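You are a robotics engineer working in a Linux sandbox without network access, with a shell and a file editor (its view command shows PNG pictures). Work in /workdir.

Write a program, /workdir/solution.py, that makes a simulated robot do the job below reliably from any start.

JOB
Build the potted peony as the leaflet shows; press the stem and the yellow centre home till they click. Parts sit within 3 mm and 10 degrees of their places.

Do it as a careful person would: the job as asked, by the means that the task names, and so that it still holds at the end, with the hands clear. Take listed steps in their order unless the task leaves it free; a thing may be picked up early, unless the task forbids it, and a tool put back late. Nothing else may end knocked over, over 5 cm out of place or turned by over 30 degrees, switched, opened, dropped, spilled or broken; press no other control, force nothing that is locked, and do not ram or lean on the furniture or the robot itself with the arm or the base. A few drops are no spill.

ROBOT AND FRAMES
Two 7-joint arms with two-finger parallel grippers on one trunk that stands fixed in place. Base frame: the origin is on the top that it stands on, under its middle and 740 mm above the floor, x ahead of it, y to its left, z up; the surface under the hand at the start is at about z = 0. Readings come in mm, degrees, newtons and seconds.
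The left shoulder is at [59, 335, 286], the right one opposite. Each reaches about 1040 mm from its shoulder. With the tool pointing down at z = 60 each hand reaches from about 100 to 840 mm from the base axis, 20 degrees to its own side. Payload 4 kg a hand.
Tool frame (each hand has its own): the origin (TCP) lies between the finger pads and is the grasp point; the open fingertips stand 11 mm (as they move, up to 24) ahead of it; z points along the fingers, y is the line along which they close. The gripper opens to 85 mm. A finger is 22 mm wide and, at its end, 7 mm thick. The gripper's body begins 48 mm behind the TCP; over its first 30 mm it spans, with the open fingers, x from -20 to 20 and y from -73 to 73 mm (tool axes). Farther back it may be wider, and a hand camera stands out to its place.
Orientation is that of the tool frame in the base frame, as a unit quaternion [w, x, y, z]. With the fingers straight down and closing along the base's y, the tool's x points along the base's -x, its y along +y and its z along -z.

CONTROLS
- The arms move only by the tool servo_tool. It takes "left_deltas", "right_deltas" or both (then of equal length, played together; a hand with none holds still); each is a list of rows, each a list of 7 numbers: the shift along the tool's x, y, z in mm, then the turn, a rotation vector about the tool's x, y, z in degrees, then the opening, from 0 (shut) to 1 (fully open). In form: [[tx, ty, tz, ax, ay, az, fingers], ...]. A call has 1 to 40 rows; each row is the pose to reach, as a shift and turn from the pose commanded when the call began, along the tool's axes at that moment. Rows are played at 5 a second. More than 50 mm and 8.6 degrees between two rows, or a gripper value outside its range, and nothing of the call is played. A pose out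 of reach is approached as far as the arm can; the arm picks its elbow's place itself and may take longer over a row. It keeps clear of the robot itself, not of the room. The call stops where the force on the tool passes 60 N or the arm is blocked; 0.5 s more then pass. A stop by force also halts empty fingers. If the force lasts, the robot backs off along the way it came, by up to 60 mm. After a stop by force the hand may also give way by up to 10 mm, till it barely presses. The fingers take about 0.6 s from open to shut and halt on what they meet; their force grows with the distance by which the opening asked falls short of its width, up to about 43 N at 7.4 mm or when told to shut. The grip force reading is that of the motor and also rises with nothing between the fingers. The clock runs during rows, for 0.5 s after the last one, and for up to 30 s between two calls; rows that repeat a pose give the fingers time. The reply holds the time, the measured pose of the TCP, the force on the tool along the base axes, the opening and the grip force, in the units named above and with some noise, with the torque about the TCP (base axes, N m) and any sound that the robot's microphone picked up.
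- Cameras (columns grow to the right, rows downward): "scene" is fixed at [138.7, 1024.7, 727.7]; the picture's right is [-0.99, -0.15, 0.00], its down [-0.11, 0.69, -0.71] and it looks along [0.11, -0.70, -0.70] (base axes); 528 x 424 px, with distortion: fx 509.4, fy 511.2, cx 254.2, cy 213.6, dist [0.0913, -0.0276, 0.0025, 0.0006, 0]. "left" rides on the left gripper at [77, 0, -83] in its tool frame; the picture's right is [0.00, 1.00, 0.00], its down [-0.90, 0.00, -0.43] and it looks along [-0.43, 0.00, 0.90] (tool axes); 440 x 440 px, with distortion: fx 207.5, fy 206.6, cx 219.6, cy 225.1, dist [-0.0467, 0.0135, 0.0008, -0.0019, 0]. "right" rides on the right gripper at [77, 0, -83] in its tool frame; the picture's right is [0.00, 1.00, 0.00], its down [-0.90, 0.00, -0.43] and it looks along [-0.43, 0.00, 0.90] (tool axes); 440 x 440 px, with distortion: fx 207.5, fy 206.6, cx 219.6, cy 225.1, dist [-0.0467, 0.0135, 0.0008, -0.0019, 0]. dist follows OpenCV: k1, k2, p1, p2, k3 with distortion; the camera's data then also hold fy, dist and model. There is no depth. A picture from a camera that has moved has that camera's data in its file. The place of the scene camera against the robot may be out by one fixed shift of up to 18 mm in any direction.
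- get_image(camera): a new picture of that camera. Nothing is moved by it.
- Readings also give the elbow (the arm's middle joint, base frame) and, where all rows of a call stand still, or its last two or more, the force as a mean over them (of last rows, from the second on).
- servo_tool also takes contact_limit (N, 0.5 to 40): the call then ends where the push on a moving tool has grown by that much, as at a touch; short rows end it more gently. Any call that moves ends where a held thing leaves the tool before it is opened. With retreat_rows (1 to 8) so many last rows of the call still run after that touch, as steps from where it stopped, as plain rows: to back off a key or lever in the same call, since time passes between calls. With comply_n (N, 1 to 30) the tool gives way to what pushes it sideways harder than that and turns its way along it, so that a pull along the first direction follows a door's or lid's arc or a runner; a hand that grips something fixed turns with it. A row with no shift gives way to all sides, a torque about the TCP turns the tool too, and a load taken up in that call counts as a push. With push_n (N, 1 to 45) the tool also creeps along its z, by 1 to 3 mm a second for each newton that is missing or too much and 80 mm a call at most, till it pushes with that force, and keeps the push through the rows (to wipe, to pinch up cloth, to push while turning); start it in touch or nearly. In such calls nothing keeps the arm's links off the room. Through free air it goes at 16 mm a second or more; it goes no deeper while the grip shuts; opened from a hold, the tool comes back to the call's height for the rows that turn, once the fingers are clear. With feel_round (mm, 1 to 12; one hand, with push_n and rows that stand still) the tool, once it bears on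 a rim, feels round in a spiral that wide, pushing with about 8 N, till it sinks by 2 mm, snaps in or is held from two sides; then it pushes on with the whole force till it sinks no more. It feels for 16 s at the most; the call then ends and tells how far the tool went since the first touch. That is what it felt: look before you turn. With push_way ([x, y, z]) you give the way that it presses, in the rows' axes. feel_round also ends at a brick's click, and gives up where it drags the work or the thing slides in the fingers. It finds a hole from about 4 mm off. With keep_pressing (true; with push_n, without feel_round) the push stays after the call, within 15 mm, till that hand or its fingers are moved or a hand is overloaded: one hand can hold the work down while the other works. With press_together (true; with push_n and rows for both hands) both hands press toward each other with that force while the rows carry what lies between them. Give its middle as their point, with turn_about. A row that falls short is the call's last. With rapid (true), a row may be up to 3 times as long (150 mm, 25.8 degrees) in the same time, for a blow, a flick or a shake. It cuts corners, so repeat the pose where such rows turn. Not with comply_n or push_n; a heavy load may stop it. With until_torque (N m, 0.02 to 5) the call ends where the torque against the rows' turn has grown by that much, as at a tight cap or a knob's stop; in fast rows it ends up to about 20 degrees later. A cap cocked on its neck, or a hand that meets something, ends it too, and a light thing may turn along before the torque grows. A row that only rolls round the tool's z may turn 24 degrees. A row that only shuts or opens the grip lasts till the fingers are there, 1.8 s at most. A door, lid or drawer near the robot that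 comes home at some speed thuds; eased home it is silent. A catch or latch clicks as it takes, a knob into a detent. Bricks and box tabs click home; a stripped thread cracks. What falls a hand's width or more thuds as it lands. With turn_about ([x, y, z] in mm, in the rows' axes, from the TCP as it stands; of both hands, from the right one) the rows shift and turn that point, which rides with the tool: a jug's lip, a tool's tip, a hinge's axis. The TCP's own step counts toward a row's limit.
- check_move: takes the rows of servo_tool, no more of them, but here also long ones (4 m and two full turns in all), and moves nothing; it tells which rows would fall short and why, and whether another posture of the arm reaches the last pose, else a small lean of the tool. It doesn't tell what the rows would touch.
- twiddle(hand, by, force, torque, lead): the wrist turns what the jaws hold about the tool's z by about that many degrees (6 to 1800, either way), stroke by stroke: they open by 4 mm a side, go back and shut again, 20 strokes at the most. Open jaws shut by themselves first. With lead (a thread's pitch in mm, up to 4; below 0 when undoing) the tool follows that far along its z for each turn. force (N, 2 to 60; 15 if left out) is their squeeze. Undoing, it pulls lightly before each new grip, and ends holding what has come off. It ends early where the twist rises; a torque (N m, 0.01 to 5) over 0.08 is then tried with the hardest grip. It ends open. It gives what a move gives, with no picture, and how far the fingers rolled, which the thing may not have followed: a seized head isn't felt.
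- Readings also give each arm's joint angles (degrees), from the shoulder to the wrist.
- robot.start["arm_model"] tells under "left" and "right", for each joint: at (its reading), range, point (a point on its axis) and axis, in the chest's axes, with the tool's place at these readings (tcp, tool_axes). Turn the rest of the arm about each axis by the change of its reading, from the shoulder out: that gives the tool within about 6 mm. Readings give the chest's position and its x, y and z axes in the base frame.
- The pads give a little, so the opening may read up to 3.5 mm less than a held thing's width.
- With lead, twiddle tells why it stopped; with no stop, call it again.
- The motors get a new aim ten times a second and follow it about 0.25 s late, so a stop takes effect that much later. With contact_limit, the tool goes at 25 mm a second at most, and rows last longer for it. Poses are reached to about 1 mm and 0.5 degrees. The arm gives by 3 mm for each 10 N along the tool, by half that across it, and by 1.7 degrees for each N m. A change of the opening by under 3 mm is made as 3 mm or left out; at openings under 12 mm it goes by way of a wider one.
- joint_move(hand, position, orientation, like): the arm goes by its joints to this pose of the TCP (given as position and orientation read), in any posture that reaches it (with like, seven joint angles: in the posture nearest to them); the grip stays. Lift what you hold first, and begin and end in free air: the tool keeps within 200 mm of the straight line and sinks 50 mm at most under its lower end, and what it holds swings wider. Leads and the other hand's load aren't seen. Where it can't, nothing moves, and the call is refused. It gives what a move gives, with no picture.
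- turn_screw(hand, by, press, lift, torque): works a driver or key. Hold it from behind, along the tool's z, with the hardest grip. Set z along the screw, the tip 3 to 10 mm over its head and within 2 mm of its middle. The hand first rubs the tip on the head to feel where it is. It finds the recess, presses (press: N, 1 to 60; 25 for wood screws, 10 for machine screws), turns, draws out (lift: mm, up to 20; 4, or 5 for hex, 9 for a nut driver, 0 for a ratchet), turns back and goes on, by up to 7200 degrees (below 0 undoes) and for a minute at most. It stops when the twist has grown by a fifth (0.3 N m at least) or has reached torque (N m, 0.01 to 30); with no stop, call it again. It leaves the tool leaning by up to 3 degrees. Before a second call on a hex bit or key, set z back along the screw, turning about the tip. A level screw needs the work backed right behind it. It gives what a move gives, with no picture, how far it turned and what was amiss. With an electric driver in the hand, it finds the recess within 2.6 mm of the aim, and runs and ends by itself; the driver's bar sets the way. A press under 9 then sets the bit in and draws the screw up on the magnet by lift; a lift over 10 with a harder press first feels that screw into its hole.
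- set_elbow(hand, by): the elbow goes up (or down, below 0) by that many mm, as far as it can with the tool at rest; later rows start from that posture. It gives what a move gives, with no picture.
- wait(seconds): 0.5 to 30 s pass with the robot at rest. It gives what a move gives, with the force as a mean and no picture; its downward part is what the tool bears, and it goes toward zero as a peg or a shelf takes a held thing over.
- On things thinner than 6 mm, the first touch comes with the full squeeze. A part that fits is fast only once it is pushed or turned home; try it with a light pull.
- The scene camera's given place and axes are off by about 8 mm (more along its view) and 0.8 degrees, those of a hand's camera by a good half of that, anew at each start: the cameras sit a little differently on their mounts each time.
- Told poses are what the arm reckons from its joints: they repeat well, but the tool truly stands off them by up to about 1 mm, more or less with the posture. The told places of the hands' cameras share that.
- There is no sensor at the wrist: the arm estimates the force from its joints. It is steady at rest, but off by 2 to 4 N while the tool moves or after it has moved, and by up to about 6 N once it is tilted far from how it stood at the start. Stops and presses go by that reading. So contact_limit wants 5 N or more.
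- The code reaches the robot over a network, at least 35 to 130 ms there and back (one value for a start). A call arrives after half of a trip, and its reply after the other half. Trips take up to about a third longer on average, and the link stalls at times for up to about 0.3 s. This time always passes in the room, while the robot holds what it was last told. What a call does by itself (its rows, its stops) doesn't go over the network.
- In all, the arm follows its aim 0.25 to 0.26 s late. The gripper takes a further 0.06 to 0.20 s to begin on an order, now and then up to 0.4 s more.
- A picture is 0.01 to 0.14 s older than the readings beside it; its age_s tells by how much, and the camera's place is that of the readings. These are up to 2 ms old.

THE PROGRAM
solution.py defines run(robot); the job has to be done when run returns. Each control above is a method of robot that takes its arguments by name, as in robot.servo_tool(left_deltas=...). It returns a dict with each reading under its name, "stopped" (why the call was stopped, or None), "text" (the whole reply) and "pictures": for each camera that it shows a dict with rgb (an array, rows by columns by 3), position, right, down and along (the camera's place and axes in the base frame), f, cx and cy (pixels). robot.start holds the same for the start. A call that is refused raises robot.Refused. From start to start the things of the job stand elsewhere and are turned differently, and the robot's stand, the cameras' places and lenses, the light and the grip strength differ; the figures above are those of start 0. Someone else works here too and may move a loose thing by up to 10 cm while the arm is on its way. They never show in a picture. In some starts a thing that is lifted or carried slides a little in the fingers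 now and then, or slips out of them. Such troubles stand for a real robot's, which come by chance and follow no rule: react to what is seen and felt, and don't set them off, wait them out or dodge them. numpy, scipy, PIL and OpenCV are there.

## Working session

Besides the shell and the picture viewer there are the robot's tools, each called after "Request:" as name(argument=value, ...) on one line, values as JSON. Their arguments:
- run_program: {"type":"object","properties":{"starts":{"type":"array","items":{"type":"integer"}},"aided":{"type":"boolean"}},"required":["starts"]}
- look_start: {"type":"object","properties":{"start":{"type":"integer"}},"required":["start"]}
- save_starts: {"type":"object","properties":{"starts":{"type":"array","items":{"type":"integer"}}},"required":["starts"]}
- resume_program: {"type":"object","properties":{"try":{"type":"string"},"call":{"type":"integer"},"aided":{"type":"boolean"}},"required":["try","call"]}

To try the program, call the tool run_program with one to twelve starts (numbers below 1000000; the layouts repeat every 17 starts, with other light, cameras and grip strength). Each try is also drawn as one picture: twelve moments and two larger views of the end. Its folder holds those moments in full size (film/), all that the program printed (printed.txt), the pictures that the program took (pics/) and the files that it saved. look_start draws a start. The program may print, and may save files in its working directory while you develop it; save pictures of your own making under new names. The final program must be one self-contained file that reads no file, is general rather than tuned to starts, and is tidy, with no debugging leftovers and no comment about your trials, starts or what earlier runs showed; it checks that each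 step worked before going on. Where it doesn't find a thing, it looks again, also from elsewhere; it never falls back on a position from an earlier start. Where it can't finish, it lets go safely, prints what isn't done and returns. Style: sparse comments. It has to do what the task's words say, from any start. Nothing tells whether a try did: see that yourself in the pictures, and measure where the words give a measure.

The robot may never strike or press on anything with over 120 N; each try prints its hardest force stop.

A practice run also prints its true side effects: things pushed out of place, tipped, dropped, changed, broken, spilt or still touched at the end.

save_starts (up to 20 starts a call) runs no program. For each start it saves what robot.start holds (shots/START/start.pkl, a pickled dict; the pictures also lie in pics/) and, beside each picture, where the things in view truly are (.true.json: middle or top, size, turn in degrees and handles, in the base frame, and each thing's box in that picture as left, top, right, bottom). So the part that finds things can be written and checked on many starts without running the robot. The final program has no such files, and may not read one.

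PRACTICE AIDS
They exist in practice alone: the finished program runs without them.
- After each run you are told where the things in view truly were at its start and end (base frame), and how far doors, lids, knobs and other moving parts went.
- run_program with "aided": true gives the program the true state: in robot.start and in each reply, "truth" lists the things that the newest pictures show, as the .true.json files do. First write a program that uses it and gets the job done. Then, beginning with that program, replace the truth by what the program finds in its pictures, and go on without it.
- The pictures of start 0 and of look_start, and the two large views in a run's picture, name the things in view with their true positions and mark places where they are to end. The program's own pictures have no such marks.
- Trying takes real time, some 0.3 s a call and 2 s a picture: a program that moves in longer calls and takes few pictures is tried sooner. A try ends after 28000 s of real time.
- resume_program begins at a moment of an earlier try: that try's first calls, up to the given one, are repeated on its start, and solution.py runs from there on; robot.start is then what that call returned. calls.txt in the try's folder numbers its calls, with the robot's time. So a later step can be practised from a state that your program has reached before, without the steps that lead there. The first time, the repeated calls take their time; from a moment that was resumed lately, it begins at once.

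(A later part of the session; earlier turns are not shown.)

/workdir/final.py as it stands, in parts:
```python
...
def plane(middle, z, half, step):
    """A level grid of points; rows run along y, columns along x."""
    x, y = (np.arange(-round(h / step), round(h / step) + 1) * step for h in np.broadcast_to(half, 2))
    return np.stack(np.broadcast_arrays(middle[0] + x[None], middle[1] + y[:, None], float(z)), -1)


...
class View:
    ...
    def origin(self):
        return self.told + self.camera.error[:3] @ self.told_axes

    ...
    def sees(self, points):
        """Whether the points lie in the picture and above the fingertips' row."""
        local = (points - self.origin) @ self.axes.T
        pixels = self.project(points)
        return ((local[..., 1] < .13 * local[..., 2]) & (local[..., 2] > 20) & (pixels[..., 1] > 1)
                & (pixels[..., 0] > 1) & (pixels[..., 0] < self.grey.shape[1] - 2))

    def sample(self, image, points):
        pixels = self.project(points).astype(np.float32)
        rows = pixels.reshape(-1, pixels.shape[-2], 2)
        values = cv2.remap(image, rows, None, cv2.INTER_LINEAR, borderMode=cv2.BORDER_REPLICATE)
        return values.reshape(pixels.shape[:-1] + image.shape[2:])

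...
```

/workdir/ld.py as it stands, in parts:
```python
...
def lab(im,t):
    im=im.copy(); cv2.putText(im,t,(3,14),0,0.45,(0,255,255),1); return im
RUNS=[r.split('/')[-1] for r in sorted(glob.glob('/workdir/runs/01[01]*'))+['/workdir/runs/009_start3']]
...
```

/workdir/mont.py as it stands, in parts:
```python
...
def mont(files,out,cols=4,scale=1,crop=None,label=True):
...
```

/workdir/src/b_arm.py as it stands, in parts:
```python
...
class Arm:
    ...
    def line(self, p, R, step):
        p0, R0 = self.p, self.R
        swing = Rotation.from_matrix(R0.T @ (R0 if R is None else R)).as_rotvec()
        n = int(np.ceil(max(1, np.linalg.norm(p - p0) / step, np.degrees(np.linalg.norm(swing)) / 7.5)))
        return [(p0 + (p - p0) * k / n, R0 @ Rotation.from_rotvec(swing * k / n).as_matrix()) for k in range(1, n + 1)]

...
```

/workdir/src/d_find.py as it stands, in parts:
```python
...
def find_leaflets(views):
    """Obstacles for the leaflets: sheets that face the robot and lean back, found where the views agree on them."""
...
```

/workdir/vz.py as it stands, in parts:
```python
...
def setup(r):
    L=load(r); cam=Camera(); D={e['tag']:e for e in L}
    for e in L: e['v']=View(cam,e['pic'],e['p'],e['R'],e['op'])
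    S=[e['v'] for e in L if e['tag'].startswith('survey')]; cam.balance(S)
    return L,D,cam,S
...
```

```bash
cd /workdir && cat src/e_job.py src/x_dev.py
```

```text
def grasp_pose(thing, place, heading):
    tilt, height, behind, opening = thing.grasp
    R = tool(heading, tilt)
    return at(place, height) - behind * level(heading) - R @ [11, 0, finger_tip(opening)], R


class Builder:
    def __init__(self, robot):
        self.robot, self.arm, self.camera = robot, Arm(robot, 'left'), Camera()
        self.places, self.fixed = {}, list(ROBOT)
        self.planted, self.built = False, []

    @property
    def seat(self):
        return COLLAR + sum(part.hub for part in self.built)

    @property
    def loose(self):
        return [part for part in PARTS if part not in self.built]

    def look(self):
        picture = self.robot.get_image(camera='left')['pictures']['left']
        return View(self.camera, picture, self.arm.p, self.arm.R, self.arm.opening)

    def obstacles(self, *without):
        """Everything that the hand has to keep off; 'stem' and 'plant' may be left out as well as things."""
        rows = self.fixed + [[*place, *thing.size] for thing, place in self.places.items() if thing not in without]
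        holder = POT if self.planted else BLOCK
        if holder in self.places and 'stem' not in without:
            rows.append([*self.places[holder], 10, TIP if self.planted else 201])
        foot = COLLAR
        for part in self.built if 'plant' not in without else ():
            rows.append([*self.places[POT], part.size[0], foot + part.size[1]])
            foot += part.hub
        return np.array(rows, float)

    def choose(self, poses, obstacles, opening, preferred):
        """The heading at which these poses leave the most room, to the obstacles and in the joints."""
        azimuth = bearing(poses(0)[0][0] - self.arm.shoulder)

        def merit(heading):
            room = min(self.arm.posture(p, R)[1] for p, R in poses(heading))
            clear = min(self.arm.clearance(p, R, obstacles, opening) for p, R in poses(heading))
            return (min(room, 20) + 4 * min(room, 4) + min(clear, 30) + 3 * min(clear, 8)
                    - abs(wrap(heading - azimuth - preferred)) / 30)

        return max(azimuth + np.arange(-320, -35, 8), key=merit)

    def look_at(self, target, heading, tilt=10., back=55., above=175.):
        """Takes a picture from behind and above a point, from higher up where something is in the way."""
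        R = tool(heading, tilt)
        p = target - back * level(heading) + above * UP - R @ CAMERA_AT
        obstacles = self.obstacles()
        self.arm.travel(p + max(self.arm.lift_needed(p, R, obstacles), 0) * UP, R, obstacles)
        return self.look()

    def rise(self, z=335.):
        if self.arm.p[2] < z:
            self.arm.move(at(self.arm.p, z))

    def survey(self, stations):
        self.rise()
        views = []
        for x, y, z, heading in stations:
            self.arm.travel(np.array([x, y, z]) - tool(heading) @ CAMERA_AT, tool(heading), self.obstacles())
            views.append(self.look())
        return views

    def update(self, views, middle=TABLE_MIDDLE, half=TABLE_HALF):
        """Notes where the things that are still to be used show in the views; returns those."""
        things = self.loose + ([] if self.planted else [POT, BLOCK])
        taken = [[*self.places[t], t.size[0] + 8] for t in (POT, BLOCK) if t not in things and t in self.places]
        found = find_things(views, things, middle, half, taken)
        self.places.update(found)
        return found

    def search(self, thing):
        """Looks all over the table for a thing whose place isn't known."""
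        for stations in SURVEYS:
            if thing not in self.places:
                self.update(self.survey(stations))
        if thing not in self.places:
            raise Trouble(f'the {thing.name} is not to be seen')
        return self.places[thing]

    def prepare(self):
        """Parks the other arm, maps the table and calibrates the camera."""
        right = Arm(self.robot, 'right')
        right.move(at(right.p, max(right.p[2], 380)))
        right.travel(*right.pose([330, -55, 380, -60, 0]), np.array([[0., 0, 0, 0]]))
        views = self.survey(SURVEYS[0])
        self.camera.balance(views)
        self.update(views)
        groups = []
        for thing, place in self.places.items():
            holes = [(v, *find_hole(v, at(place, thing.hub), 16)) for v in steepest(views, at(place, thing.hub))[:3] if thing.hub]
            groups.append([(v, hole) for v, hole, contrast in holes if contrast > .3])
        self.camera.calibrate(groups)
        self.update(views)
        leaflets = find_leaflets(views)
        self.fixed += leaflets + find_clutter(views, self.obstacles().tolist() + leaflets)
        self.sight_socket()

    def sight_socket(self):
        sightings = []
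        for turned, tilt, back in ((-280, 0, 0), (-280, 25, 110), (-180, 0, 0), (-180, 25, 95), (-80, 25, 110), (-80, 0, 0)):
            socket = at(self.search(POT), POT.hub)
            view = self.look_at(socket, bearing(socket - self.arm.shoulder) + turned, tilt, back, 170 - back / 3)
            hole, contrast = find_hole(view, socket, 15)
            if contrast > .5:
                sightings.append((view, hole))
            else:
                self.update([view], socket, 140)
                self.camera.calibrate([sightings])
                sightings = []
        self.camera.calibrate([sightings])
        self.places[POT] = np.mean([v.hit(pixel, z)[:2] for v, pixel, z in self.camera.sightings[-1]], axis=0) \
            if len(sightings) > 1 else self.places[POT]

    def holding(self, width):
        if self.arm.opening < width - 4:
            raise Trouble('it has left the fingers')

    def take_stem(self):
        arm = self.arm
        place = self.search(BLOCK)
        arm.grip(30)
        heading = self.choose(lambda h: [(at(place, STEM_GRIP), tool(h))] + [
            (at(place, 255) + side * level(h + 90), tool(h)) for side in (-55, 55)], self.obstacles('stem'), 30, -100)
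        R, views = tool(heading), []
        for side in (-55, 55):
            arm.travel(at(place, 255) + side * level(heading + 90), R, self.obstacles())
            arm.right_elbow()
            views.append(self.look())
        spot = find_stem(views, place, np.arange(120, 190, 5.), 25)
        if spot is None:
            del self.places[BLOCK]
            self.update(views, place, 140)
            raise Trouble('the stem is not where it was')
        self.places[BLOCK] = spot
        arm.move(at(spot, 240), R)
        arm.settle(at(spot, 235), R)
        if arm.feel(at(spot, STEM_GRIP), R, step=5):
            raise Trouble('the fingers met the stem')
        arm.grip(0)
        if not 5 < arm.opening < 11:
            raise Trouble('the stem is not between the fingers')
        arm.move(arm.p + 55 * UP, R, step=12)
        self.holding(8)

    def aim_stem(self, socket, heading):
        """Looks at the socket and the held stem from both sides; returns the socket and the stem's foot in the tool."""
        arm, R = self.arm, tool(heading)
        load = [[0, 0, z, 12] for z in (40, 80, 120, 160)]
        holes, feet = [], []
        for side in (-85, 85):
            p = at(socket, 290) + side * level(heading + 90)
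            obstacles = self.obstacles('stem')
            arm.travel(p + max(arm.lift_needed(p, R, obstacles, load), 0) * UP, R, obstacles, load)
            self.holding(8)
            view = self.look()
            holes.append(find_axis(view, POT, socket, 12))
            feet.append(stem_foot(view))
        if any(hole is None for hole in holes) or apart(*holes) > 2.5:
            self.update([view], socket, 150)
            return None, None
        feet = [foot for foot in feet if foot is not None]
        slid = feet and all(abs(foot[0]) > 3 for foot in feet[-1:])
        return np.mean(holes, axis=0), feet[-1] * [1, 0, 1] if slid else np.array([0, 0, STEM_HANG])

    def set_stem(self):
        """Puts the held stem into the socket and presses it home."""
        arm = self.arm
        for shift in (0, 0, 3, -3, 6, -6):
            place = self.places[POT]
            heading = self.choose(lambda h: [(at(place, 222), tool(h))] + [
                (at(place, 290) + side * level(h + 90), tool(h)) for side in (-85, 85)], self.obstacles('stem'), 10, -100)
            socket, foot = self.aim_stem(at(place, POT.hub), heading)
            if socket is None:
                continue
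            self.places[POT] = socket[:2]
            R = tool(heading, np.degrees(np.arctan2(foot[0], foot[2])))
            over = socket + shift * level(heading) - R @ foot
            arm.move(over + 18 * UP, R)
            arm.settle(over + 12 * UP, R)
            arm.heard = ''
            arm.feel(over - 40 * UP, R, force=7)
            if arm.p[2] < over[2] - 16 and arm.press(44):
                self.planted = True
                arm.grip(30)
                arm.move(arm.p - 70 * R[:, 2])
                return
            arm.move(at(arm.p, over[2] + 25), R, step=10)
        raise Trouble('the stem does not go home')

    def pick(self, thing):
        """Takes a part from the table; returns its hold."""
        arm = self.arm
        place = self.search(thing)
        arm.grip(thing.grasp[3])
        heading = self.choose(lambda h: [grasp_pose(thing, place, h)], self.obstacles(thing), thing.grasp[3], -120)
        above = self.look_at(at(place, thing.hub), heading)
        arm.right_elbow()
        del self.places[thing]
        if apart(self.update([above], place, 130).get(thing, place + 99), place) > 12:
            raise Trouble(f'the {thing.name} is not where it was')
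        first = find_axis(above, thing, self.places[thing], 10)
        if first is None:
            raise Trouble(f'the {thing.name} does not stand upright')
        p, R = grasp_pose(thing, first, heading)
        hover = p + (thing.size[1] - thing.grasp[1] + 12) * UP
        arm.travel(hover, R, self.obstacles(thing))
        arm.settle(hover, R)
        near = self.look()
        second = find_axis(near, thing, first, 5)
        if second is None or apart(first, second) > 3:
            raise Trouble(f'the {thing.name} has moved or does not stand upright')
        if thing.hub:
            self.camera.calibrate([[(above, first), (near, second)]])
        place = self.places[thing] = (find_axis(above, thing, first, 3) + find_axis(near, thing, second, 3))[:2] / 2
        p, R = grasp_pose(thing, place, heading)
        arm.settle(at(p, hover[2]), R)
        arm.feel(p, R)
        if arm.p[2] > p[2] + 4:
            raise Trouble(f'the fingers met the {thing.name}')
        arm.grip(0)
        if abs(arm.opening - thing.width) > (3 if thing.width < 30 else 7):
            raise Trouble(f'the {thing.name} is not between the fingers')
        hold = Hold(self.look(), thing, at(place, 0))
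        self.home = arm.p, R
        arm.move(arm.p + 35 * UP, R, step=12)
        self.holding(hold.width)
        return hold

    def thread_pose(self, hold, heading, z, ahead=0., side=0.):
        """The pose that holds the part upright with its foot on the stem's axis at height z."""
        R = tool(heading, hold.thing.grasp[0] + np.clip(hold.slide[3], -3, 9))
        return at(self.places[POT], z) + ahead * level(heading) + side * level(heading + 90) - R @ hold.foot, R

    def aim(self, hold):
        """Carries the part to the plant and measures the stem and the part's seat in the fingers."""
        arm = self.arm
        for attempt in range(4):
            heading = self.choose(lambda h: [self.thread_pose(hold, h, z, 0, side) for z, side in
                                             ((self.seat, 0), (275, -70), (275, 70))],
                                  self.obstacles(hold.thing, POT, 'stem', 'plant'), hold.width, -110 - 25 * attempt)
            views = []
            sides = sorted((-70, 70), key=lambda side: apart(self.thread_pose(hold, heading, 0, 0, side)[0], arm.p))
            for side in sides:
                arm.travel(*self.thread_pose(hold, heading, 282, 0, side), self.obstacles(hold.thing), hold.load)
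                self.holding(hold.width)
                views.append(self.look())
            heights = np.linspace(max(self.seat + 4, 210), 245, 8)
            for reach in (12, 115):
                axis = find_stem(views, self.places[POT], heights, reach)
                if axis is not None:
                    moved, self.places[POT] = apart(axis, self.places[POT]), axis
                    if moved < 12:
                        hold.follow(views)
                        return heading
                    break
        raise Trouble('the stem is not to be seen')

    def thread(self, hold):
        """Guides the part over the tip and down to its seat, and lets go; returns whether the seat was felt."""
        arm, thing = self.arm, hold.thing
        heading = self.aim(hold)
        lowest = self.seat + (8 if thing.width > 30 else -3)
        arm.move(*self.thread_pose(hold, heading, TIP + 20))
        for ahead in (0, 2.5, -2.5):
            arm.move(*self.thread_pose(hold, heading, TIP + 12, ahead), step=8)
            self.holding(hold.width)
            hold.follow([self.look()])
            arm.settle(*self.thread_pose(hold, heading, TIP + 8, ahead))
            arm.heard = ''
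            touched = arm.feel(*self.thread_pose(hold, heading, lowest, ahead), step=5)
            foot = (arm.p + arm.R @ hold.foot)[2]
            if foot < TIP - (5 if thing is CENTRE else 7):
                break
        else:
            arm.move(*self.thread_pose(hold, heading, TIP + 25), step=8)
            raise Trouble(f'the {thing.name} does not go over the tip')
        if touched and foot > self.seat + 12:
            touched = arm.feel(*self.thread_pose(hold, heading, lowest, ahead), step=5)
            foot = (arm.p + arm.R @ hold.foot)[2]
        arm.grip(arm.opening + 6)
        arm.move(arm.p + 18 * UP - 5 * level(heading), step=10)
        arm.move(arm.p - 60 * arm.R[:, 2])
        self.rise(310)
        return touched and abs(foot - self.seat) < 3 and 'thud' not in arm.heard

    def stack_height(self):
        """Feels down along the stem for the top of what is on it."""
        arm = self.arm

        def pose(heading, z):
            R = tool(heading, 35)
            return at(self.places[POT], z) - R @ [11, 0, finger_tip(13)], R

        heading = self.choose(lambda h: [pose(h, self.seat), pose(h, TIP + 20)], self.obstacles(POT, 'stem', 'plant'), 13, -110)
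        arm.grip(13)
        arm.travel(*pose(heading, TIP + 25), self.obstacles())
        arm.settle(*pose(heading, TIP + 10))
        arm.feel(*pose(heading, self.seat - 3), step=5)
        height = arm.p[2] - pose(heading, 0)[0][2]
        arm.move(*pose(heading, TIP + 25))
        return height

    def is_mounted(self, thing):
        """Checks by eye or by touch whether the part is on the stem at its place."""
        top = self.seat + thing.hub
        if thing.colour == 'green':
            return abs(self.stack_height() - top) < 3
        axis = self.places[POT]
        view = self.look_at(at(axis, top), bearing(axis - self.arm.shoulder) - 110, 25, 105, 125)
        if thing is CENTRE:
            foot = find_centre(view, at(axis, top + 2))
            return foot is not None and apart(foot, axis) < 5
        return stack_top(view, axis, top + np.arange(-3, 3.1, .5)).max() > .4

    def put_back(self, hold):
        """Sets the held part down where it was taken from."""
        arm, (p, R) = self.arm, self.home
        arm.travel(p + 35 * UP, R, self.obstacles(hold.thing), hold.load)
        arm.feel(p - 8 * UP, R)
        arm.grip(arm.opening + 8)

    def back_off(self):
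        """Lets go and takes the hand up."""
        arm = self.arm
        arm.grip(max(arm.asked, arm.opening + 8, 22))
        arm.move(arm.p + 40 * UP, step=12)

    def plant(self):
        for _ in range(6):
            try:
                self.take_stem()
                self.set_stem()
                return
            except Trouble as trouble:
                print('Again:', trouble)
                if self.planted:
                    return
                self.back_off()
        raise Trouble('the stem is not in the pot')

    def mount(self, thing):
        for _ in range(8):
            hold = None
            try:
                hold = self.pick(thing)
                felt = self.thread(hold)
                del self.places[thing]
                if felt and thing.colour == 'green' or self.is_mounted(thing):
                    self.built.append(thing)
                    return
                print(f'Again: the {thing.name} is not on its seat')
            except Trouble as trouble:
                print('Again:', trouble)
                if hold and self.arm.asked == 0 and self.arm.opening > hold.width - 4:
                    self.put_back(hold)
                elif hold:
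                    self.places.pop(thing, None)
                self.back_off()
        raise Trouble(f'the {thing.name} is not on the stem')

    def press_centre(self):
        """Presses the yellow centre home with the shut fingertips."""
        arm, axis = self.arm, self.places[POT]
        top = self.seat + CENTRE.size[1] + finger_tip(0)
        R = tool(self.choose(lambda h: [(at(axis, top), tool(h))], self.obstacles(POT, 'stem', 'plant'), 0, -110))
        arm.grip(0)
        arm.travel(at(axis, top + 30), R, self.obstacles())
        arm.settle(at(axis, top + 15), R)
        arm.feel(at(axis, top - 3), R, step=3)
        home = arm.press(46)
        arm.move(at(axis, top + 50), R)
        if not home:
            raise Trouble('the yellow centre has not clicked')

    def build(self):
        self.prepare()
        self.plant()
        for thing in PARTS:
            self.mount(thing)
        if 'snap' not in self.arm.heard:
            self.press_centre()
        self.rise(380)


def run(robot):
    builder = Builder(robot)
    try:
        builder.build()
        print('The peony is built.')
    except (Trouble, robot.Refused) as trouble:
        print('Not finished:', trouble)
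        print('Not on the stem:', ', '.join(part.name for part in builder.loose) or 'nothing')


import pickle, sys, time, traceback
np.set_printoptions(precision=1, suppress=True, linewidth=200)
_print = print
_run = run
def run(robot):
    global print
    LOG = open('log.txt', 'w'); pics = []; T = {t['name']: t for t in robot.start.get('truth', [])}; S = {'t': 0}
    def log(*a): LOG.write('%.0f ' % S['t'] + ' '.join(map(str, a)) + '\n'); LOG.flush()
    def print(*a): _print(*a); log('PRINT', *a)
    look, note = Builder.look, Arm.note
    gi = robot.get_image
    def look2(self):
        r = gi(camera='left'); pic = r['pictures']['left']
        for t in r.get('truth', []): T[t['name']] = t
        f = sys._getframe(1); tag = f.f_code.co_name + '/' + f.f_back.f_code.co_name
        pics.append(dict(tag=tag, pic=pic, p=self.arm.p, R=self.arm.R, op=self.arm.opening, truth=r.get('truth'), T=dict(T), t=S['t'], error=self.camera.error.copy(), tint=self.camera.tint, built=len(self.built), places={k.name: v for k, v in self.places.items()}))
        return View(self.camera, pic, self.arm.p, self.arm.R, self.arm.opening)
    Builder.look = look2
    def note2(self, r):
        S['t'] = r['t']; h = [l for l in r['text'].split('\n') if l.startswith('heard')]
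        if r['stopped'] and 'changed by as much' not in r['stopped'] or h: log('  !!', r[self.hand + '_position'], r[self.hand + '_opening'], (r['stopped'] or '')[:110], h)
        return note(self, r)
    Arm.note = note2
    def wrapm(cls, name, show):
        f = getattr(cls, name)
        def g(self, *a, **k):
            r = f(self, *a, **k); show(self, r, *a, **k); return r
        setattr(cls, name, g)
    def ch(self, h, poses, o, op, pref):
        P = poses(h); log('  heading rel %d room %d clear %d' % (h - bearing(poses(0)[0][0] - self.arm.shoulder), min(self.arm.posture(*x)[1] for x in P), min(self.arm.clearance(*x, o, op) for x in P)))
    wrapm(Builder, 'choose', ch)
    wrapm(Builder, 'prepare', lambda s, r: log('prepared', s.camera.error, {k.name[:11]: v.round().tolist() for k, v in s.places.items()}, len(s.fixed)))
    wrapm(Builder, 'pick', lambda s, r, t: log('picked', t.name, s.places[t], 'w', r.width, 'foot', r.foot, 'pic', len(pics)))
    wrapm(Builder, 'aim', lambda s, r, h: log('  stem', s.places[POT], 'pic', len(pics)))
    wrapm(Builder, 'aim_stem', lambda s, r, *a: log('  socket', r, 'pic', len(pics)))
    wrapm(Builder, 'thread', lambda s, r, h: log('  threaded', r))
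    wrapm(Builder, 'is_mounted', lambda s, r, h: log('  mounted', r))
    wrapm(Builder, 'stack_height', lambda s, r: log('  stack', r))
    wrapm(Hold, 'follow', lambda s, r, v: log('  follow %.2f' % r, s.slide))
    wrapm(Arm, 'feel', lambda s, r, p, *a, **k: log('  feel', r, 'short %.1f' % (s.p[2] - p[2]), 'z %.1f' % s.p[2], sys._getframe(2).f_code.co_name))
    wrapm(Arm, 'press', lambda s, r, *a: log('  press', r, s.p[2], s.read('wrist_force')))
    try: _run(robot)
    except Exception: print(traceback.format_exc())
    pickle.dump(pics, open('log.pkl', 'wb'))
```

```bash
cd /workdir && cat src/c_eye.py src/d_find.py
```

```text
def ramp(x, low, high):
    return np.clip((x - low) / (high - low), 0, 1)


def plane(middle, z, half, step):
    """A level grid of points; rows run along y, columns along x."""
    x, y = (np.arange(-round(h / step), round(h / step) + 1) * step for h in np.broadcast_to(half, 2))
    return np.stack(np.broadcast_arrays(middle[0] + x[None], middle[1] + y[:, None], float(z)), -1)


def radii(half, step):
    return np.hypot(*plane((0, 0), 0, half, step)[..., :2].transpose(2, 0, 1))


def circle(n):
    angles = np.arange(n) * 2 * np.pi / n
    return np.stack([np.cos(angles), np.sin(angles), 0 * angles], -1)


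class Camera:
    """What holds for all pictures: the error of the camera's mount and the tint of the table."""

    def __init__(self):
        self.error = np.zeros(6)
        self.tint = np.zeros(2)
        self.sightings = []

    def balance(self, views):
        grid = plane((300, 250), 0, (200, 450), 10)
        self.tint = np.median(np.vstack([v.sample(v.chroma, grid)[v.sees(grid)] for v in views]), axis=0)

    def calibrate(self, sightings):
        """Fits the mount to spots of known height; each entry lists (view, spot) for one thing."""
        self.sightings += [[(v, v.project(spot), spot[2]) for v, spot in group] for group in sightings if len(group) > 1]

        def misses(error):
            self.error = error
            out = [error / [4, 4, 5, .5, .5, .5]]
            for group in self.sightings:
                spots = np.array([v.hit(pixel, z) for v, pixel, z in group])
                noise = np.array([.25 + np.linalg.norm(s - v.origin) / 700 for s, (v, _, _) in zip(spots, group)])
                out.append(((spots - np.average(spots, 0, noise ** -2))[:, :2] / noise[:, None]).ravel())
            return np.concatenate(out)

        self.error = least_squares(misses, self.error, loss='soft_l1', f_scale=1.5, diff_step=None).x


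class View:
    """One picture of the hand camera."""

    def __init__(self, camera, picture, p, R, opening):
        self.camera, self.p, self.R, self.opening = camera, p, R, opening
        self.told = np.array(picture['position'], float)
        self.told_axes = np.array([picture[k] for k in ('right', 'down', 'along')], float)
        self.focal = np.array([picture['f'], picture['fy']])
        self.middle = np.array([picture['cx'], picture['cy']])
        self.dist = np.array(picture['dist'], float)
        rgb = picture['rgb'].astype(np.float32)
        self.grey = cv2.GaussianBlur(rgb.mean(axis=2), (0, 0), .6)
        logs = np.log(cv2.GaussianBlur(rgb, (0, 0), .8) + 4)
        self.chroma = logs[..., ::2] - logs[..., 1:2]
        self.rgb, self.colours = rgb, {}

    @property
    def origin(self):
        return self.told + self.camera.error[:3] @ self.told_axes

    @property
    def axes(self):
        return Rotation.from_rotvec(self.camera.error[3:], degrees=True).as_matrix() @ self.told_axes

    def distort(self, flat):
        k1, k2, p1, p2, k3 = self.dist
        x, y = flat[..., 0], flat[..., 1]
        r = np.minimum(x * x + y * y, 3)
        gain = 1 + r * (k1 + r * (k2 + r * k3))
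        return np.stack([x * gain + 2 * p1 * x * y + p2 * (r + 2 * x * x),
                         y * gain + 2 * p2 * x * y + p1 * (r + 2 * y * y)], -1)

    def project(self, points):
        local = (points - self.origin) @ self.axes.T
        return self.distort(local[..., :2] / np.maximum(local[..., 2:], 1)) * self.focal + self.middle

    def ray(self, pixels):
        flat = seen = (pixels - self.middle) / self.focal
        for _ in range(5):
            flat = flat + seen - self.distort(flat)
        return np.concatenate([flat, np.ones_like(flat[..., :1])], -1) @ self.axes

    def hit(self, pixels, z):
        ray = self.ray(pixels)
        return self.origin + ray * (z - self.origin[2]) / ray[..., 2:]

    def sees(self, points):
        """Whether the points lie in the picture and above the fingertips' row."""
        local = (points - self.origin) @ self.axes.T
        pixels = self.project(points)
        return ((local[..., 1] < .13 * local[..., 2]) & (local[..., 2] > 20) & (pixels[..., 1] > 1)
                & (pixels[..., 0] > 1) & (pixels[..., 0] < self.grey.shape[1] - 2))

    def sample(self, image, points):
        pixels = self.project(points).astype(np.float32)
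        rows = pixels.reshape(-1, pixels.shape[-2], 2)
        values = cv2.remap(image, rows, None, cv2.INTER_LINEAR, borderMode=cv2.BORDER_REPLICATE)
        return values.reshape(pixels.shape[:-1] + image.shape[2:])

    def colour(self, name):
        """How surely each pixel has that colour, from 0 to 1; or its redness or its strength of colour."""
        if not self.colours:
            red, blue = (self.chroma - self.camera.tint.astype(np.float32)).transpose(2, 0, 1)
            hue, strength = np.degrees(np.arctan2(blue, red)), np.hypot(red, blue)

            def within(low, high):
                return ramp(hue, low - 4, low + 4) * ramp(hue, high + 4, high - 4)

            glare = .7 * ramp(self.rgb[..., 0], 244, 252)
            self.colours = {'pink': np.maximum(within(4, 75) * ramp(red + blue, .06, .16), glare * (blue > -.08)),
                            'green': within(-160, -100) * ramp(-red - blue, .15, .45),
                            'yellow': within(-95, -70) * ramp(strength, .4, .8),
                            'clay': within(-44, -16) * ramp(strength, .2, .45),
                            'wood': within(-90, -48) * ramp(strength, .1, .22) * ramp(strength, .9, .7),
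                            'redness': red, 'strength': strength}
        return self.colours[name]


def mosaic(views, colour, grid):
    """The colour on a grid as the views agree on it, and where any of them sees the grid."""
    total, weight = 0., 0.
    for view in views:
        steep = (view.origin[2] - grid[..., 2]) / np.linalg.norm(grid - view.origin, axis=-1)
        share = view.sees(grid) * steep ** 8
        total, weight = total + share * view.sample(view.colour(colour), grid), weight + share
    return (total / (weight + 1e-9)).astype(np.float32), weight > 1e-4


def find_hole(view, guess, reach):
    """The middle of a hub's or the socket's top near a guess, and its contrast; None if there is none."""
    step = .5
    grid = plane(guess, guess[2], reach + 10, step)
    shade = np.log(view.sample(view.grey, grid) + 8)
    disc = plane((0, 0), 0, 8, step)
    r, angle = radii(8, step), np.arctan2(disc[..., 1], disc[..., 0])

    def mean(region):
        return cv2.filter2D(shade, -1, (region / region.sum()).astype(np.float32))

    sectors = np.sort([mean((r > 5.5) & (r < 7.6) & (np.cos(angle - a) > .9)) for a in np.arange(8) * np.pi / 4], axis=0)
    contrast = (sectors[:2].mean(axis=0) - mean(r < 3.2)) * (radii(reach + 10, step) < reach) * view.sees(grid)
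    best = np.unravel_index(contrast.argmax(), contrast.shape)
    if contrast[best] < .12:
        return None, 0.
    spot, ways, steps = grid[best], circle(32), np.arange(2, 11.5, .25)
    for _ in range(3):
        slope = np.gradient(view.sample(view.grey, spot + ways[:, None] * steps[:, None]), axis=1)
        rows, lengths = [], []
        for k, (radius, edge) in enumerate(((4.7, slope), (8.5, np.abs(slope)))):
            weight = np.maximum(edge, 0) ** 2 * np.exp(-((steps - radius) / 1.6) ** 4) + 1e-9
            trust = np.minimum(np.sqrt(weight.sum(axis=1) / np.median(weight.sum(axis=1))), 1)
            rows.append(np.c_[ways[:, :2], np.tile([k == 0, k == 1], (32, 1))] * trust[:, None])
            lengths.append(weight @ steps / weight.sum(axis=1) * trust)
        A, b = np.vstack(rows), np.concatenate(lengths)
        spot = spot + at(least_squares(lambda x: A @ x - b, [0, 0, 4.7, 8.5], loss='soft_l1', f_scale=.3).x, 0)
    return spot, float(contrast[best])


def likeness(views, thing, middle, half, step=2.5):
    """A grid, and at each of its points how much the views look like the thing standing there."""
    radius, z = thing.rim
    outer = radius * (1.3 if thing in PARTS[:3:2] else 1.1) + 4
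    grid = plane(middle, z, np.add(half, outer + 12), step)
    r = radii(outer + 12, step)
    colour, seen = mosaic(views, thing.colour, grid)

    def mean(image, low, high):
        kernel = ((r >= low) & (r <= high)).astype(np.float32)
        share = cv2.filter2D(seen.astype(np.float32), -1, kernel / kernel.sum())
        return cv2.filter2D(image * seen, -1, kernel / kernel.sum()) / np.maximum(share, .4)

    inner = .85 * radius
    score = mean(colour, min(14, inner - 12), inner) - mean(colour, outer, outer + 12)
    score = score - .8 * np.abs(mean(colour, inner, 2 * radius - inner) - .5)
    if thing is POT:
        score = (score + mean(mosaic(views, 'clay', grid)[0], 50, 54)) / 1.7
    if thing is BLOCK:
        score = .8 * score + .3 * mean(mosaic(views, 'green', grid)[0], 0, 8)
    if thing.redness:
        redness = np.maximum(mean(mosaic(views, 'redness', grid)[0], 14, 21), .22)
        score = score - 2.5 * np.maximum(np.abs(redness - thing.redness) - .04, 0)
    near = (np.abs(grid[..., :2] - middle[:2]) <= half).all(axis=-1)
    return grid, np.where(seen & near, score, -1)


def steepest(views, point):
    seeing = [v for v in views if v.sees(point[None])[0]]
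    return sorted(seeing, key=lambda v: apart(v.origin, point) / (v.origin[2] - point[2]))


def candidates(views, thing, middle, half, taken=()):
    """Places where the thing may stand, the likeliest first, each with its score."""
    grid, score = likeness(views, thing, middle, half)
    for x, y, radius in taken:
        score[np.hypot(grid[..., 0] - x, grid[..., 1] - y) < radius] = -1
    peaks = np.argwhere((score == ndimage.maximum_filter(score, 9)) & (score > .3))
    found = []
    for peak in sorted(map(tuple, peaks), key=lambda k: -score[k])[:5]:
        place, value = grid[peak], float(score[peak])
        if thing.hub:
            hole, contrast = find_hole(steepest(views, place)[0], at(place, thing.hub), 12)
            value += min(contrast, .5) - .5
            place = place if hole is None else hole
        found.append((value, place[:2]))
    return sorted(found, key=lambda c: -c[0])


def find_things(views, things, middle, half, taken=()):
    """The places of those things that show in the views."""
    places, taken = {}, list(taken)
    for group in ([t for t in things if t not in PARTS], [t for t in things if t in PARTS]):
        offers = [(value, place, t) for t in group for value, place in candidates(views, t, middle, half, taken)]
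        for value, place, thing in sorted(offers, key=lambda offer: -offer[0]):
            if value > .4 and thing not in places and all(apart(place, t) > t[2] for t in taken):
                places[thing] = place
                taken.append([*place, .8 * thing.size[0]])
    return places


def find_leaflets(views):
    """Obstacles for the leaflets: sheets that face the robot and lean back, found where the views agree on them."""
    ys, zs, feet = np.arange(-700, 900, 4.), np.arange(20, 200, 4.), np.arange(400, 660, 4.)
    shades = [np.log(v.grey + 8) for v in views]
    details = [cv2.GaussianBlur(s, (0, 0), 1) - cv2.GaussianBlur(s, (0, 0), 4) for s in shades]
    fits = []
    for foot in feet:
        sheet = np.stack(np.broadcast_arrays(foot + zs[:, None] / 2, ys[None], zs[:, None]), -1)
        seen = [(v.sample(d, sheet), v.sees(sheet)) for v, d in zip(views, details)]
        sums = sum((first & second) * np.array([a * b, (a * a + b * b) / 2, np.ones_like(a)])
                   for (a, first), (b, second) in zip(seen, seen[1:]))
        alike, total, shown = ndimage.uniform_filter1d(sums.mean(axis=1), 10)
        fits.append(alike / (total + 3e-4) - .3 * np.minimum(shown, 1))
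    fits = ndimage.uniform_filter1d(ndimage.maximum_filter1d(fits, 3, axis=0), 106, mode='constant')
    obstacles = []
    for _ in range(2):
        i, j = np.unravel_index(fits.argmax(), fits.shape)
        if fits[i, j] > .06:
            obstacles += [[feet[i] + 18 + back, ys[j] + side, 26, min(275, 2 * back + 30)]
                          for back in range(0, 170, 20) for side in np.linspace(-235, 195, 15)]
        fits[:, np.abs(ys - ys[j]) < 400] = -1
    return obstacles


def stem_likeness(view, spots, heights):
    """How much a green bar as wide as the stem shows above each spot."""
    out = spots - view.origin * [1, 1, 0]
    across = np.cross(UP, out) / np.linalg.norm(out, axis=-1, keepdims=True)
    points = spots[..., None, :] + heights[:, None] * UP
    middle, *sides = (view.sample(view.colour('green'), points + d * across[..., None, :]) for d in (0, -7.5, 7.5))
    return (view.sees(points) * (middle - .4 * sum(sides))).mean(axis=-1)


def find_stem(views, guess, heights, reach):
    """Where the upright stem stands at these heights, from views to both sides of it; None if it isn't seen."""
    grid = plane(guess, 0, reach, 1.5).reshape(-1, 1, 3)
    scores = np.array([stem_likeness(view, grid, heights)[:, 0] for view in views])
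    best = (scores.min(axis=0) + scores.mean(axis=0)).argmax()
    if scores[:, best].min() < .15 or scores[:, best].mean() < .35:
        return None
    spot, steps = grid[best, 0], np.arange(-8, 8.1, .25)
    for _ in range(2):
        normals, offsets = [], []
        for view in views:
            across = np.cross(UP, spot - view.origin) / apart(spot, view.origin)
            strip = view.sample(view.rgb, spot + heights[:, None, None] * UP + steps[:, None] * across)
            edges = np.linalg.norm(ndimage.gaussian_filter1d(strip, 2, axis=1, order=1), axis=2)
            edges = (edges / (edges.max(axis=1, keepdims=True) + 1)).mean(axis=0)
            pairs = (edges[:-32] * edges[32:]) ** 3
            normals.append(across[:2])
            offsets.append(pairs @ steps[16:-16] / (pairs.sum() + 1e-12))
        spot = spot + at(np.linalg.lstsq(np.array(normals), np.array(offsets), rcond=.05)[0], 0)
    return spot[:2]


def find_centre(view, guess):
    """The foot of the upright yellow centre, by matching its outline to the yellow blob near a guess."""
    foot = guess
    labels = ndimage.label(ndimage.binary_closing(view.colour('yellow') > .5, iterations=2))[0]
    column, row = view.project(foot + 13 * UP).round().astype(int).clip(0, len(labels) - 1)
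    if not labels[row, column]:
        return None
    blob = cv2.moments(cv2.convexHull(np.argwhere(labels == labels[row, column])[:, ::-1].astype(np.float32)))
    for _ in range(3):
        points = np.vstack([foot + radius * circle(24) + z * UP for radius, z in CENTRE_OUTLINE])
        model = cv2.moments(cv2.convexHull(view.project(points).astype(np.float32)))
        if not .7 < blob['m00'] / model['m00'] < 1.35:
            return None
        seen, expected = (view.hit(np.array([m['m10'], m['m01']]) / m['m00'], foot[2] + 13) for m in (blob, model))
        foot = foot + seen - expected
    return foot


def find_axis(view, thing, guess, reach):
    """Where exactly an upright thing stands, or None."""
    if thing is CENTRE:
        return find_centre(view, at(guess, 0))
    hole, contrast = find_hole(view, at(guess, thing.hub), reach)
    return hole if contrast > .17 else None


def find_clutter(views, known):
    """Low obstacles for whatever else has a colour."""
    grid = plane(TABLE_MIDDLE, 25, np.add(TABLE_HALF, 100), 5)
    coloured = ndimage.binary_opening(mosaic(views, 'strength', grid)[0] > .2, iterations=2)
    coloured = ndimage.binary_closing(coloured, iterations=3)[::5, ::5]
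    return [[x, y, 22, 60] for x, y, _ in grid[::5, ::5][coloured] if all(apart((x, y), k) > k[2] + 40 for k in known)]


def surface(view, thing, foot, pixels):
    """For each pixel, the point of its ray that comes nearest to the upright part, and how near."""
    radius, z = thing.rim
    line = np.linspace(0, 1, 30)[:, None]
    if thing.redness:
        sheet = np.c_[9 + line * (thing.size[0] - 9), 2 + line ** 2 * (thing.size[1] - 3)]
    else:
        sheet = np.c_[line * thing.size[0], np.full(30, z)]
    hub = np.c_[np.full(30, 0 if thing.hub else 2), line * (thing.hub or thing.size[1])]
    depths = np.linalg.norm(foot - view.origin) + np.arange(-90, 80, 1.5)
    rays = view.ray(pixels)
    points = view.origin + depths[:, None] * (rays / np.linalg.norm(rays, axis=1, keepdims=True))[:, None]
    flat = np.stack([np.hypot(*(points - foot)[..., :2].T).T, (points - foot)[..., 2]], -1)
    gaps = np.minimum(cKDTree(sheet).query(flat)[0] + .5, np.maximum(cKDTree(hub).query(flat)[0] - 9.5, 0) + 1
                      + cKDTree(hub).query(flat)[0] / 100)
    return points[np.arange(len(points)), gaps.argmin(axis=1)], gaps.min(axis=1)


def lookup(image, pixels):
    return cv2.remap(image, pixels.astype(np.float32), None, cv2.INTER_CUBIC, borderMode=cv2.BORDER_REPLICATE)


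def nearest_edges(view, pixels, inward):
    """The pixels, shifted across the outline onto the sharpest change of colour."""
    steps = np.arange(-3, 3.1, .25)
    strips = lookup(cv2.GaussianBlur(view.rgb, (0, 0), .7), pixels[:, None] + steps[:, None] * inward[:, None])
    change = np.linalg.norm(ndimage.gaussian_filter1d(strips, 1.5, axis=1, order=1), axis=2) * np.exp(-(steps / 3) ** 4)
    weight = (change / (change.max(axis=1, keepdims=True) + 1e-6)) ** 4 + 1e-9
    return pixels + inward * (weight @ steps / weight.sum(axis=1))[:, None]


class Hold:
    """How a part sits in the fingers, followed by its outline from the picture taken at the grip."""

    def __init__(self, view, thing, foot):
        self.thing, self.slide, self.width = thing, np.zeros(5), view.opening
        p, R, half = view.p, view.R, view.opening / 2
        self.start, self.upright = R.T @ (foot - p) * [1, 0, 1], R.T @ UP
        foot = p + R @ self.start
        self.middle = self.start + self.upright * thing.grasp[1]
        self.load = [[*self.start + R.T @ (14 * UP + max(thing.size[0] - 16, 0) * way), 16] for way in circle(12)]
        self.clear = np.ones_like(view.grey)
        for side in (-1, 1):
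            for wide, tip in ((9, finger_tip(2 * half) + 1), (24, 3)):
                box = np.array([[x, side * (half + y), z] for x in (-12, 12) for y in (-1, wide) for z in (-30, tip)])
                cv2.fillConvexPoly(self.clear, cv2.convexHull(view.project(box @ R.T + p).round().astype(np.int32)), 0)
        self.clear = ndimage.minimum_filter(self.clear, 3)
        colour = cv2.GaussianBlur(view.colour(thing.colour), (0, 0), .8)
        slope = np.stack(np.gradient(colour)[::-1], -1)
        steep = np.linalg.norm(slope, axis=-1)
        rows, columns = np.nonzero((np.abs(colour - .5) < .7 * steep) & (steep > .09) & (self.clear > 0))
        inward = slope[rows, columns] / steep[rows, columns, None]
        pixels = nearest_edges(view, nearest_edges(view, np.c_[columns, rows], inward), inward)
        points, gaps = surface(view, thing, foot, pixels)
        self.points, self.inward = (points[gaps < 4] - p) @ R, inward[gaps < 4]

    def moved(self, points, slide):
        """Slide: shift in the tool's axes, swing between the pads and spin round the hub."""
        swing = turn('y', slide[3]) @ Rotation.from_rotvec(self.upright * slide[4], degrees=True).as_matrix()
        return (points - self.middle) @ swing.T + self.middle + slide[:3]

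    def pixels(self, view, slide):
        return view.project(self.moved(self.points, slide) @ view.R.T + view.p)

    def contrast(self, image, pixels, gap):
        inside, outside, clear = lookup(image, pixels + gap * self.inward * [[[1]], [[-1]], [[0]]])
        return (inside - outside) * lookup(self.clear, pixels[None])[0]

    def follow(self, views):
        """Updates the slide; returns how well the outline fits."""
        usual = np.array([2.5, 1, 2.5, 4, 7])

        def misfit(slide, blur):
            return np.sum((slide / usual) ** 2) / 250 - np.mean(
                [self.contrast(image, self.pixels(v, slide), 1.2 * blur).mean() for v, image in zip(views, images[blur])])

        images = {b: [cv2.GaussianBlur(v.colour(self.thing.colour), (0, 0), b) for v in views] for b in (1, 3)}
        tries = []
        for first in [self.slide] + [[0, 0, 0, swing, spin] for swing in (-6, 6) for spin in (-14, 0, 14)]:
            for blur in (3, 1):
                result = minimize(misfit, first, (blur,), method='Powell',
                                  options={'xtol': .1, 'ftol': .01, 'direc': np.diag(usual) / 3})
                first = result.x
            tries.append(result)
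        slide = min(tries, key=lambda result: result.fun).x
        for _ in range(3):
            pixels = [self.pixels(v, slide) for v in views]
            edges = [nearest_edges(v, px, self.inward) for v, px in zip(views, pixels)]
            trust = [ramp(self.contrast(image, px, 2.5), .2, .6) for image, px in zip(images[1], edges)]

            def misses(x):
                gaps = np.concatenate([t * (((self.pixels(v, x[:5]) - e) * self.inward).sum(axis=1) - x[5])
                                       for v, e, t in zip(views, edges, trust)])
                return np.r_[np.tanh(gaps / 1.2) * 1.2 / .4 / np.sqrt(8 * len(views)), x[:5] / usual, x[5] / .3]

            slide = least_squares(misses, np.r_[slide, 0]).x[:5]
        if misfit(slide, 1) < misfit(self.slide, 1) - .06:
            self.slide = slide
        return -misfit(self.slide, 1)

    @property
    def foot(self):
        return self.moved(self.start, self.slide)


def stack_top(view, axis, heights):
    """For each height, how clearly a hub's light top shows there over its darker side, round the stem."""
    toward = bearing(view.origin[:2] - axis)

    def shade(radius, rises, spread):
        ring = np.array([radius * level(toward + a) + rise * UP for a in np.linspace(-spread, spread, 7) for rise in rises])
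        return np.log(view.sample(view.grey, at(axis, 0) + heights[:, None, None] * UP + ring) + 8).mean(axis=1)

    top = shade(6.4, [0], 100)
    return np.minimum(top - shade(8.5, [-3, -5], 45), 2 * (top - shade(4, [4, 7], 30)) + .1)


def stem_foot(view):
    """The foot of the held stem in the tool frame, from where its green ends."""
    swings = np.radians(np.arange(18, -25, -.1))
    arc = STEM_HANG * np.c_[np.sin(swings), 0 * swings, np.cos(swings)]
    sides = np.arange(-9, 9.1, .5)
    green = view.sample(view.colour('green'), (arc[:, None] + sides[:, None] * [0, 1, 0]) @ view.R.T + view.p)
    bare = np.nonzero(ndimage.uniform_filter1d(green, 5, axis=1)[:, 10:-10].max(axis=1) < .45)[0]
    if not len(bare) or bare[-1] > len(swings) - 50:
        return None
    end = green[bare[-1]:bare[-1] + 40].sum(axis=0) ** 2
    return arc[bare[-1]] + [-1.2, end @ sides / end.sum(), 0]
```

```bash
cd /workdir && ls runs | tail -30; ls runs/012_start17; cat ld.py vz.py mont.py; cat runs/012_start17/log.txt | tail -40
```

```text
002_start4
003_start7
004_start7
005_start9
006_start9
007_start9
008_start9
009_start3
010_start0
010_start1
010_start2
010_start5
010_start6
010_start8
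011_start10
011_start11
011_start12
011_start13
011_start14
011_start15
011_start16
011_start4
011_start7
011_start9
012_start17
012_start24
012_start27
012_start30
calls.txt
film
film.png
log.pkl
log.txt
pics
printed.txt
solution.py
import pickle,numpy as np,cv2,glob
np.set_printoptions(precision=2,suppress=True,linewidth=200)
def load(run):
    return pickle.load(open(f'/workdir/runs/{run}/log.pkl','rb'))
def bgr(e): return np.ascontiguousarray(e['pic']['rgb'][:,:,::-1])
def lab(im,t):
    im=im.copy(); cv2.putText(im,t,(3,14),0,0.45,(0,255,255),1); return im
RUNS=[r.split('/')[-1] for r in sorted(glob.glob('/workdir/runs/01[01]*'))+['/workdir/runs/009_start3']]
def proj(pic,P):
    P=np.atleast_2d(P).astype(float)-pic['position']; M=np.array([pic['right'],pic['down'],pic['along']],float)
    K=np.array([[pic['f'],0,pic['cx']],[0,pic['fy'],pic['cy']],[0,0,1]])
    return cv2.projectPoints((P@M.T).reshape(-1,1,3),np.zeros(3),np.zeros(3),K,np.array(pic['dist'],float))[0].reshape(-1,2)
from ld import *
exec(open('/workdir/src/a_base.py').read()); exec(open('/workdir/src/a_parts.py').read()); exec(open('/workdir/src/b_arm.py').read()); exec(open('/workdir/src/c_eye.py').read())
import os
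if os.path.exists('/workdir/src/d_find.py'): exec(open('/workdir/src/d_find.py').read())
def setup(r):
    L=load(r); cam=Camera(); D={e['tag']:e for e in L}
    for e in L: e['v']=View(cam,e['pic'],e['p'],e['R'],e['op'])
    S=[e['v'] for e in L if e['tag'].startswith('survey')]; cam.balance(S)
    return L,D,cam,S
def true(e,n,T='T'):
    t=e['T'][n] if T=='T' else {x['name']:x for x in e['truth']}[n]
    c=np.array(t['centre'],float)
    if n=='small leaf ring': c-=3.2*level(t['yaw'])
    return c
TN={'pot':'mossy clay pot','stem holder':'flower stem','stem sleeve':'green stem sleeve','calyx':'green calyx','yellow centre':'yellow flower centre'}
def tn(t): return TN.get(t.name,t.name)
import cv2,numpy as np,sys
def mont(files,out,cols=4,scale=1,crop=None,label=True):
    ims=[]
    for f in files:
        im=cv2.imread(f) if isinstance(f,str) else f
        if crop: im=im[crop[1]:crop[3],crop[0]:crop[2]]
        im=cv2.resize(im,None,fx=scale,fy=scale,interpolation=cv2.INTER_CUBIC)
        if label and isinstance(f,str): cv2.putText(im,f.split('/')[-1][:-4],(3,14),0,0.45,(0,255,255),1)
        ims.append(im)
    H=max(i.shape[0] for i in ims);W=max(i.shape[1] for i in ims)
    ims=[cv2.copyMakeBorder(i,0,H-i.shape[0],0,W-i.shape[1],0) for i in ims]
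    while len(ims)%cols: ims.append(ims[0]*0)
    cv2.imwrite(out,np.vstack([np.hstack(ims[r:r+cols]) for r in range(0,len(ims),cols)]))
201   follow 0.52 [0. 0. 0. 0. 0.]
201   stem [348.2 381. ] pic 33
204   follow 0.53 [0. 0. 0. 0. 0.]
213   feel True short 3.2 z 182.1 thread
217   threaded True
218   heading rel -144 room 3 clear 19
231   feel False short 1.6 z 52.5 pick
234 picked calyx [160.3 354.4] w 16.8 foot [24.1  0.  47.1] pic 37
234   heading rel -112 room 22 clear 144
238   follow 0.54 [0. 0. 0. 0. 0.]
238   stem [348. 381.] pic 39
241   follow 0.55 [0. 0. 0. 0. 0.]
247   feel True short 3.1 z 220.9 thread
251   threaded True
252   heading rel -144 room 18 clear 36
258   !! [561.4, 90.3, 66.7] 22.8 stopped in row 5 (left hand): the arm was blocked (forearm on something outside); the commanded pose is now th []
258 PRINT Again: stopped in row 5 (left hand): the arm was blocked (forearm on something outside); the commanded pose is now the measured one
262   heading rel -144 room 18 clear 36
266   !! [550.8, 88.0, 66.3] 21.7 stopped in row 5 (left hand): the arm was blocked (forearm on something outside); the commanded pose is now th []
266 PRINT Again: stopped in row 5 (left hand): the arm was blocked (forearm on something outside); the commanded pose is now the measured one
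270   heading rel -144 room 18 clear 37
274   !! [549.9, 89.7, 66.1] 21.7 stopped in row 4 (left hand): the arm was blocked (forearm on something outside); the commanded pose is now th []
274 PRINT Again: stopped in row 4 (left hand): the arm was blocked (forearm on something outside); the commanded pose is now the measured one
278   heading rel -144 room 18 clear 37
282   !! [550.0, 90.3, 65.8] 21.7 stopped in row 4 (left hand): the arm was blocked (forearm on something outside); the commanded pose is now th []
282 PRINT Again: stopped in row 4 (left hand): the arm was blocked (forearm on something outside); the commanded pose is now the measured one
286   heading rel -144 room 18 clear 37
290   !! [552.0, 88.3, 65.8] 21.7 stopped in row 4 (left hand): the arm was blocked (forearm on something outside); the commanded pose is now th []
290 PRINT Again: stopped in row 4 (left hand): the arm was blocked (forearm on something outside); the commanded pose is now the measured one
294   heading rel -144 room 18 clear 37
298   !! [550.3, 87.7, 66.7] 21.7 stopped in row 5 (left hand): the arm was blocked (forearm on something outside); the commanded pose is now th []
298 PRINT Again: stopped in row 5 (left hand): the arm was blocked (forearm on something outside); the commanded pose is now the measured one
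302   heading rel -144 room 18 clear 37
306   !! [546.6, 90.2, 67.5] 21.7 stopped in row 4 (left hand): the arm was blocked (forearm on something outside); the commanded pose is now th []
306 PRINT Again: stopped in row 4 (left hand): the arm was blocked (forearm on something outside); the commanded pose is now the measured one
310   heading rel -144 room 18 clear 37
314   !! [552.0, 89.5, 64.9] 21.7 stopped in row 4 (left hand): the arm was blocked (forearm on something outside); the commanded pose is now th []
314 PRINT Again: stopped in row 4 (left hand): the arm was blocked (forearm on something outside); the commanded pose is now the measured one
316 PRINT Not finished: the large petal ring is not on the stem
316 PRINT Not on the stem: large petal ring, medium petal ring, small petal ring, tiny petal ring, yellow centre
```

View /workdir/start0/pics/000_scene.png

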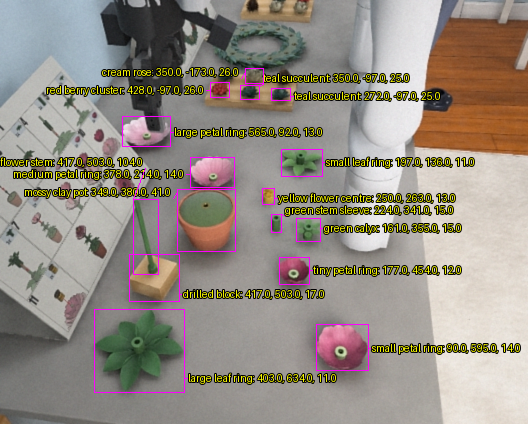

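```bash
cd /workdir && cat > w1.py <<'E'
from vz import *
from mont import mont
ims=[]
for r in RUNS:
    L,D,cam,S=setup(r)
    g=plane((700,250),0,(250,650),3)
    tot=0;W=0
    for v in S:
        w=v.sees(g)*((v.origin[2])/np.linalg.norm(g-v.origin,axis=-1))**8
        tot=tot+w[...,None]*v.sample(v.rgb,g); W=W+w
    im=(tot/(W[...,None]+1e-9)).astype(np.uint8)[...,::-1].copy()
    lf=find_leaflets(S); x0=min(o[0] for o in lf)-18 if lf else 0
    for x in (600,700,800): cv2.line(im,(int((x-450)/3),0),(int((x-450)/3),15),(0,0,255),1)
    cv2.line(im,(int((x0+228-450)/3),400),(int((x0+228-450)/3),433),(0,255,255),1)
    ims.append(lab(im,r[9:]+' %d'%x0))
mont(ims,'v/a.png',cols=9,label=False)
E
python3 w1.py
```

```text
(no output)
```

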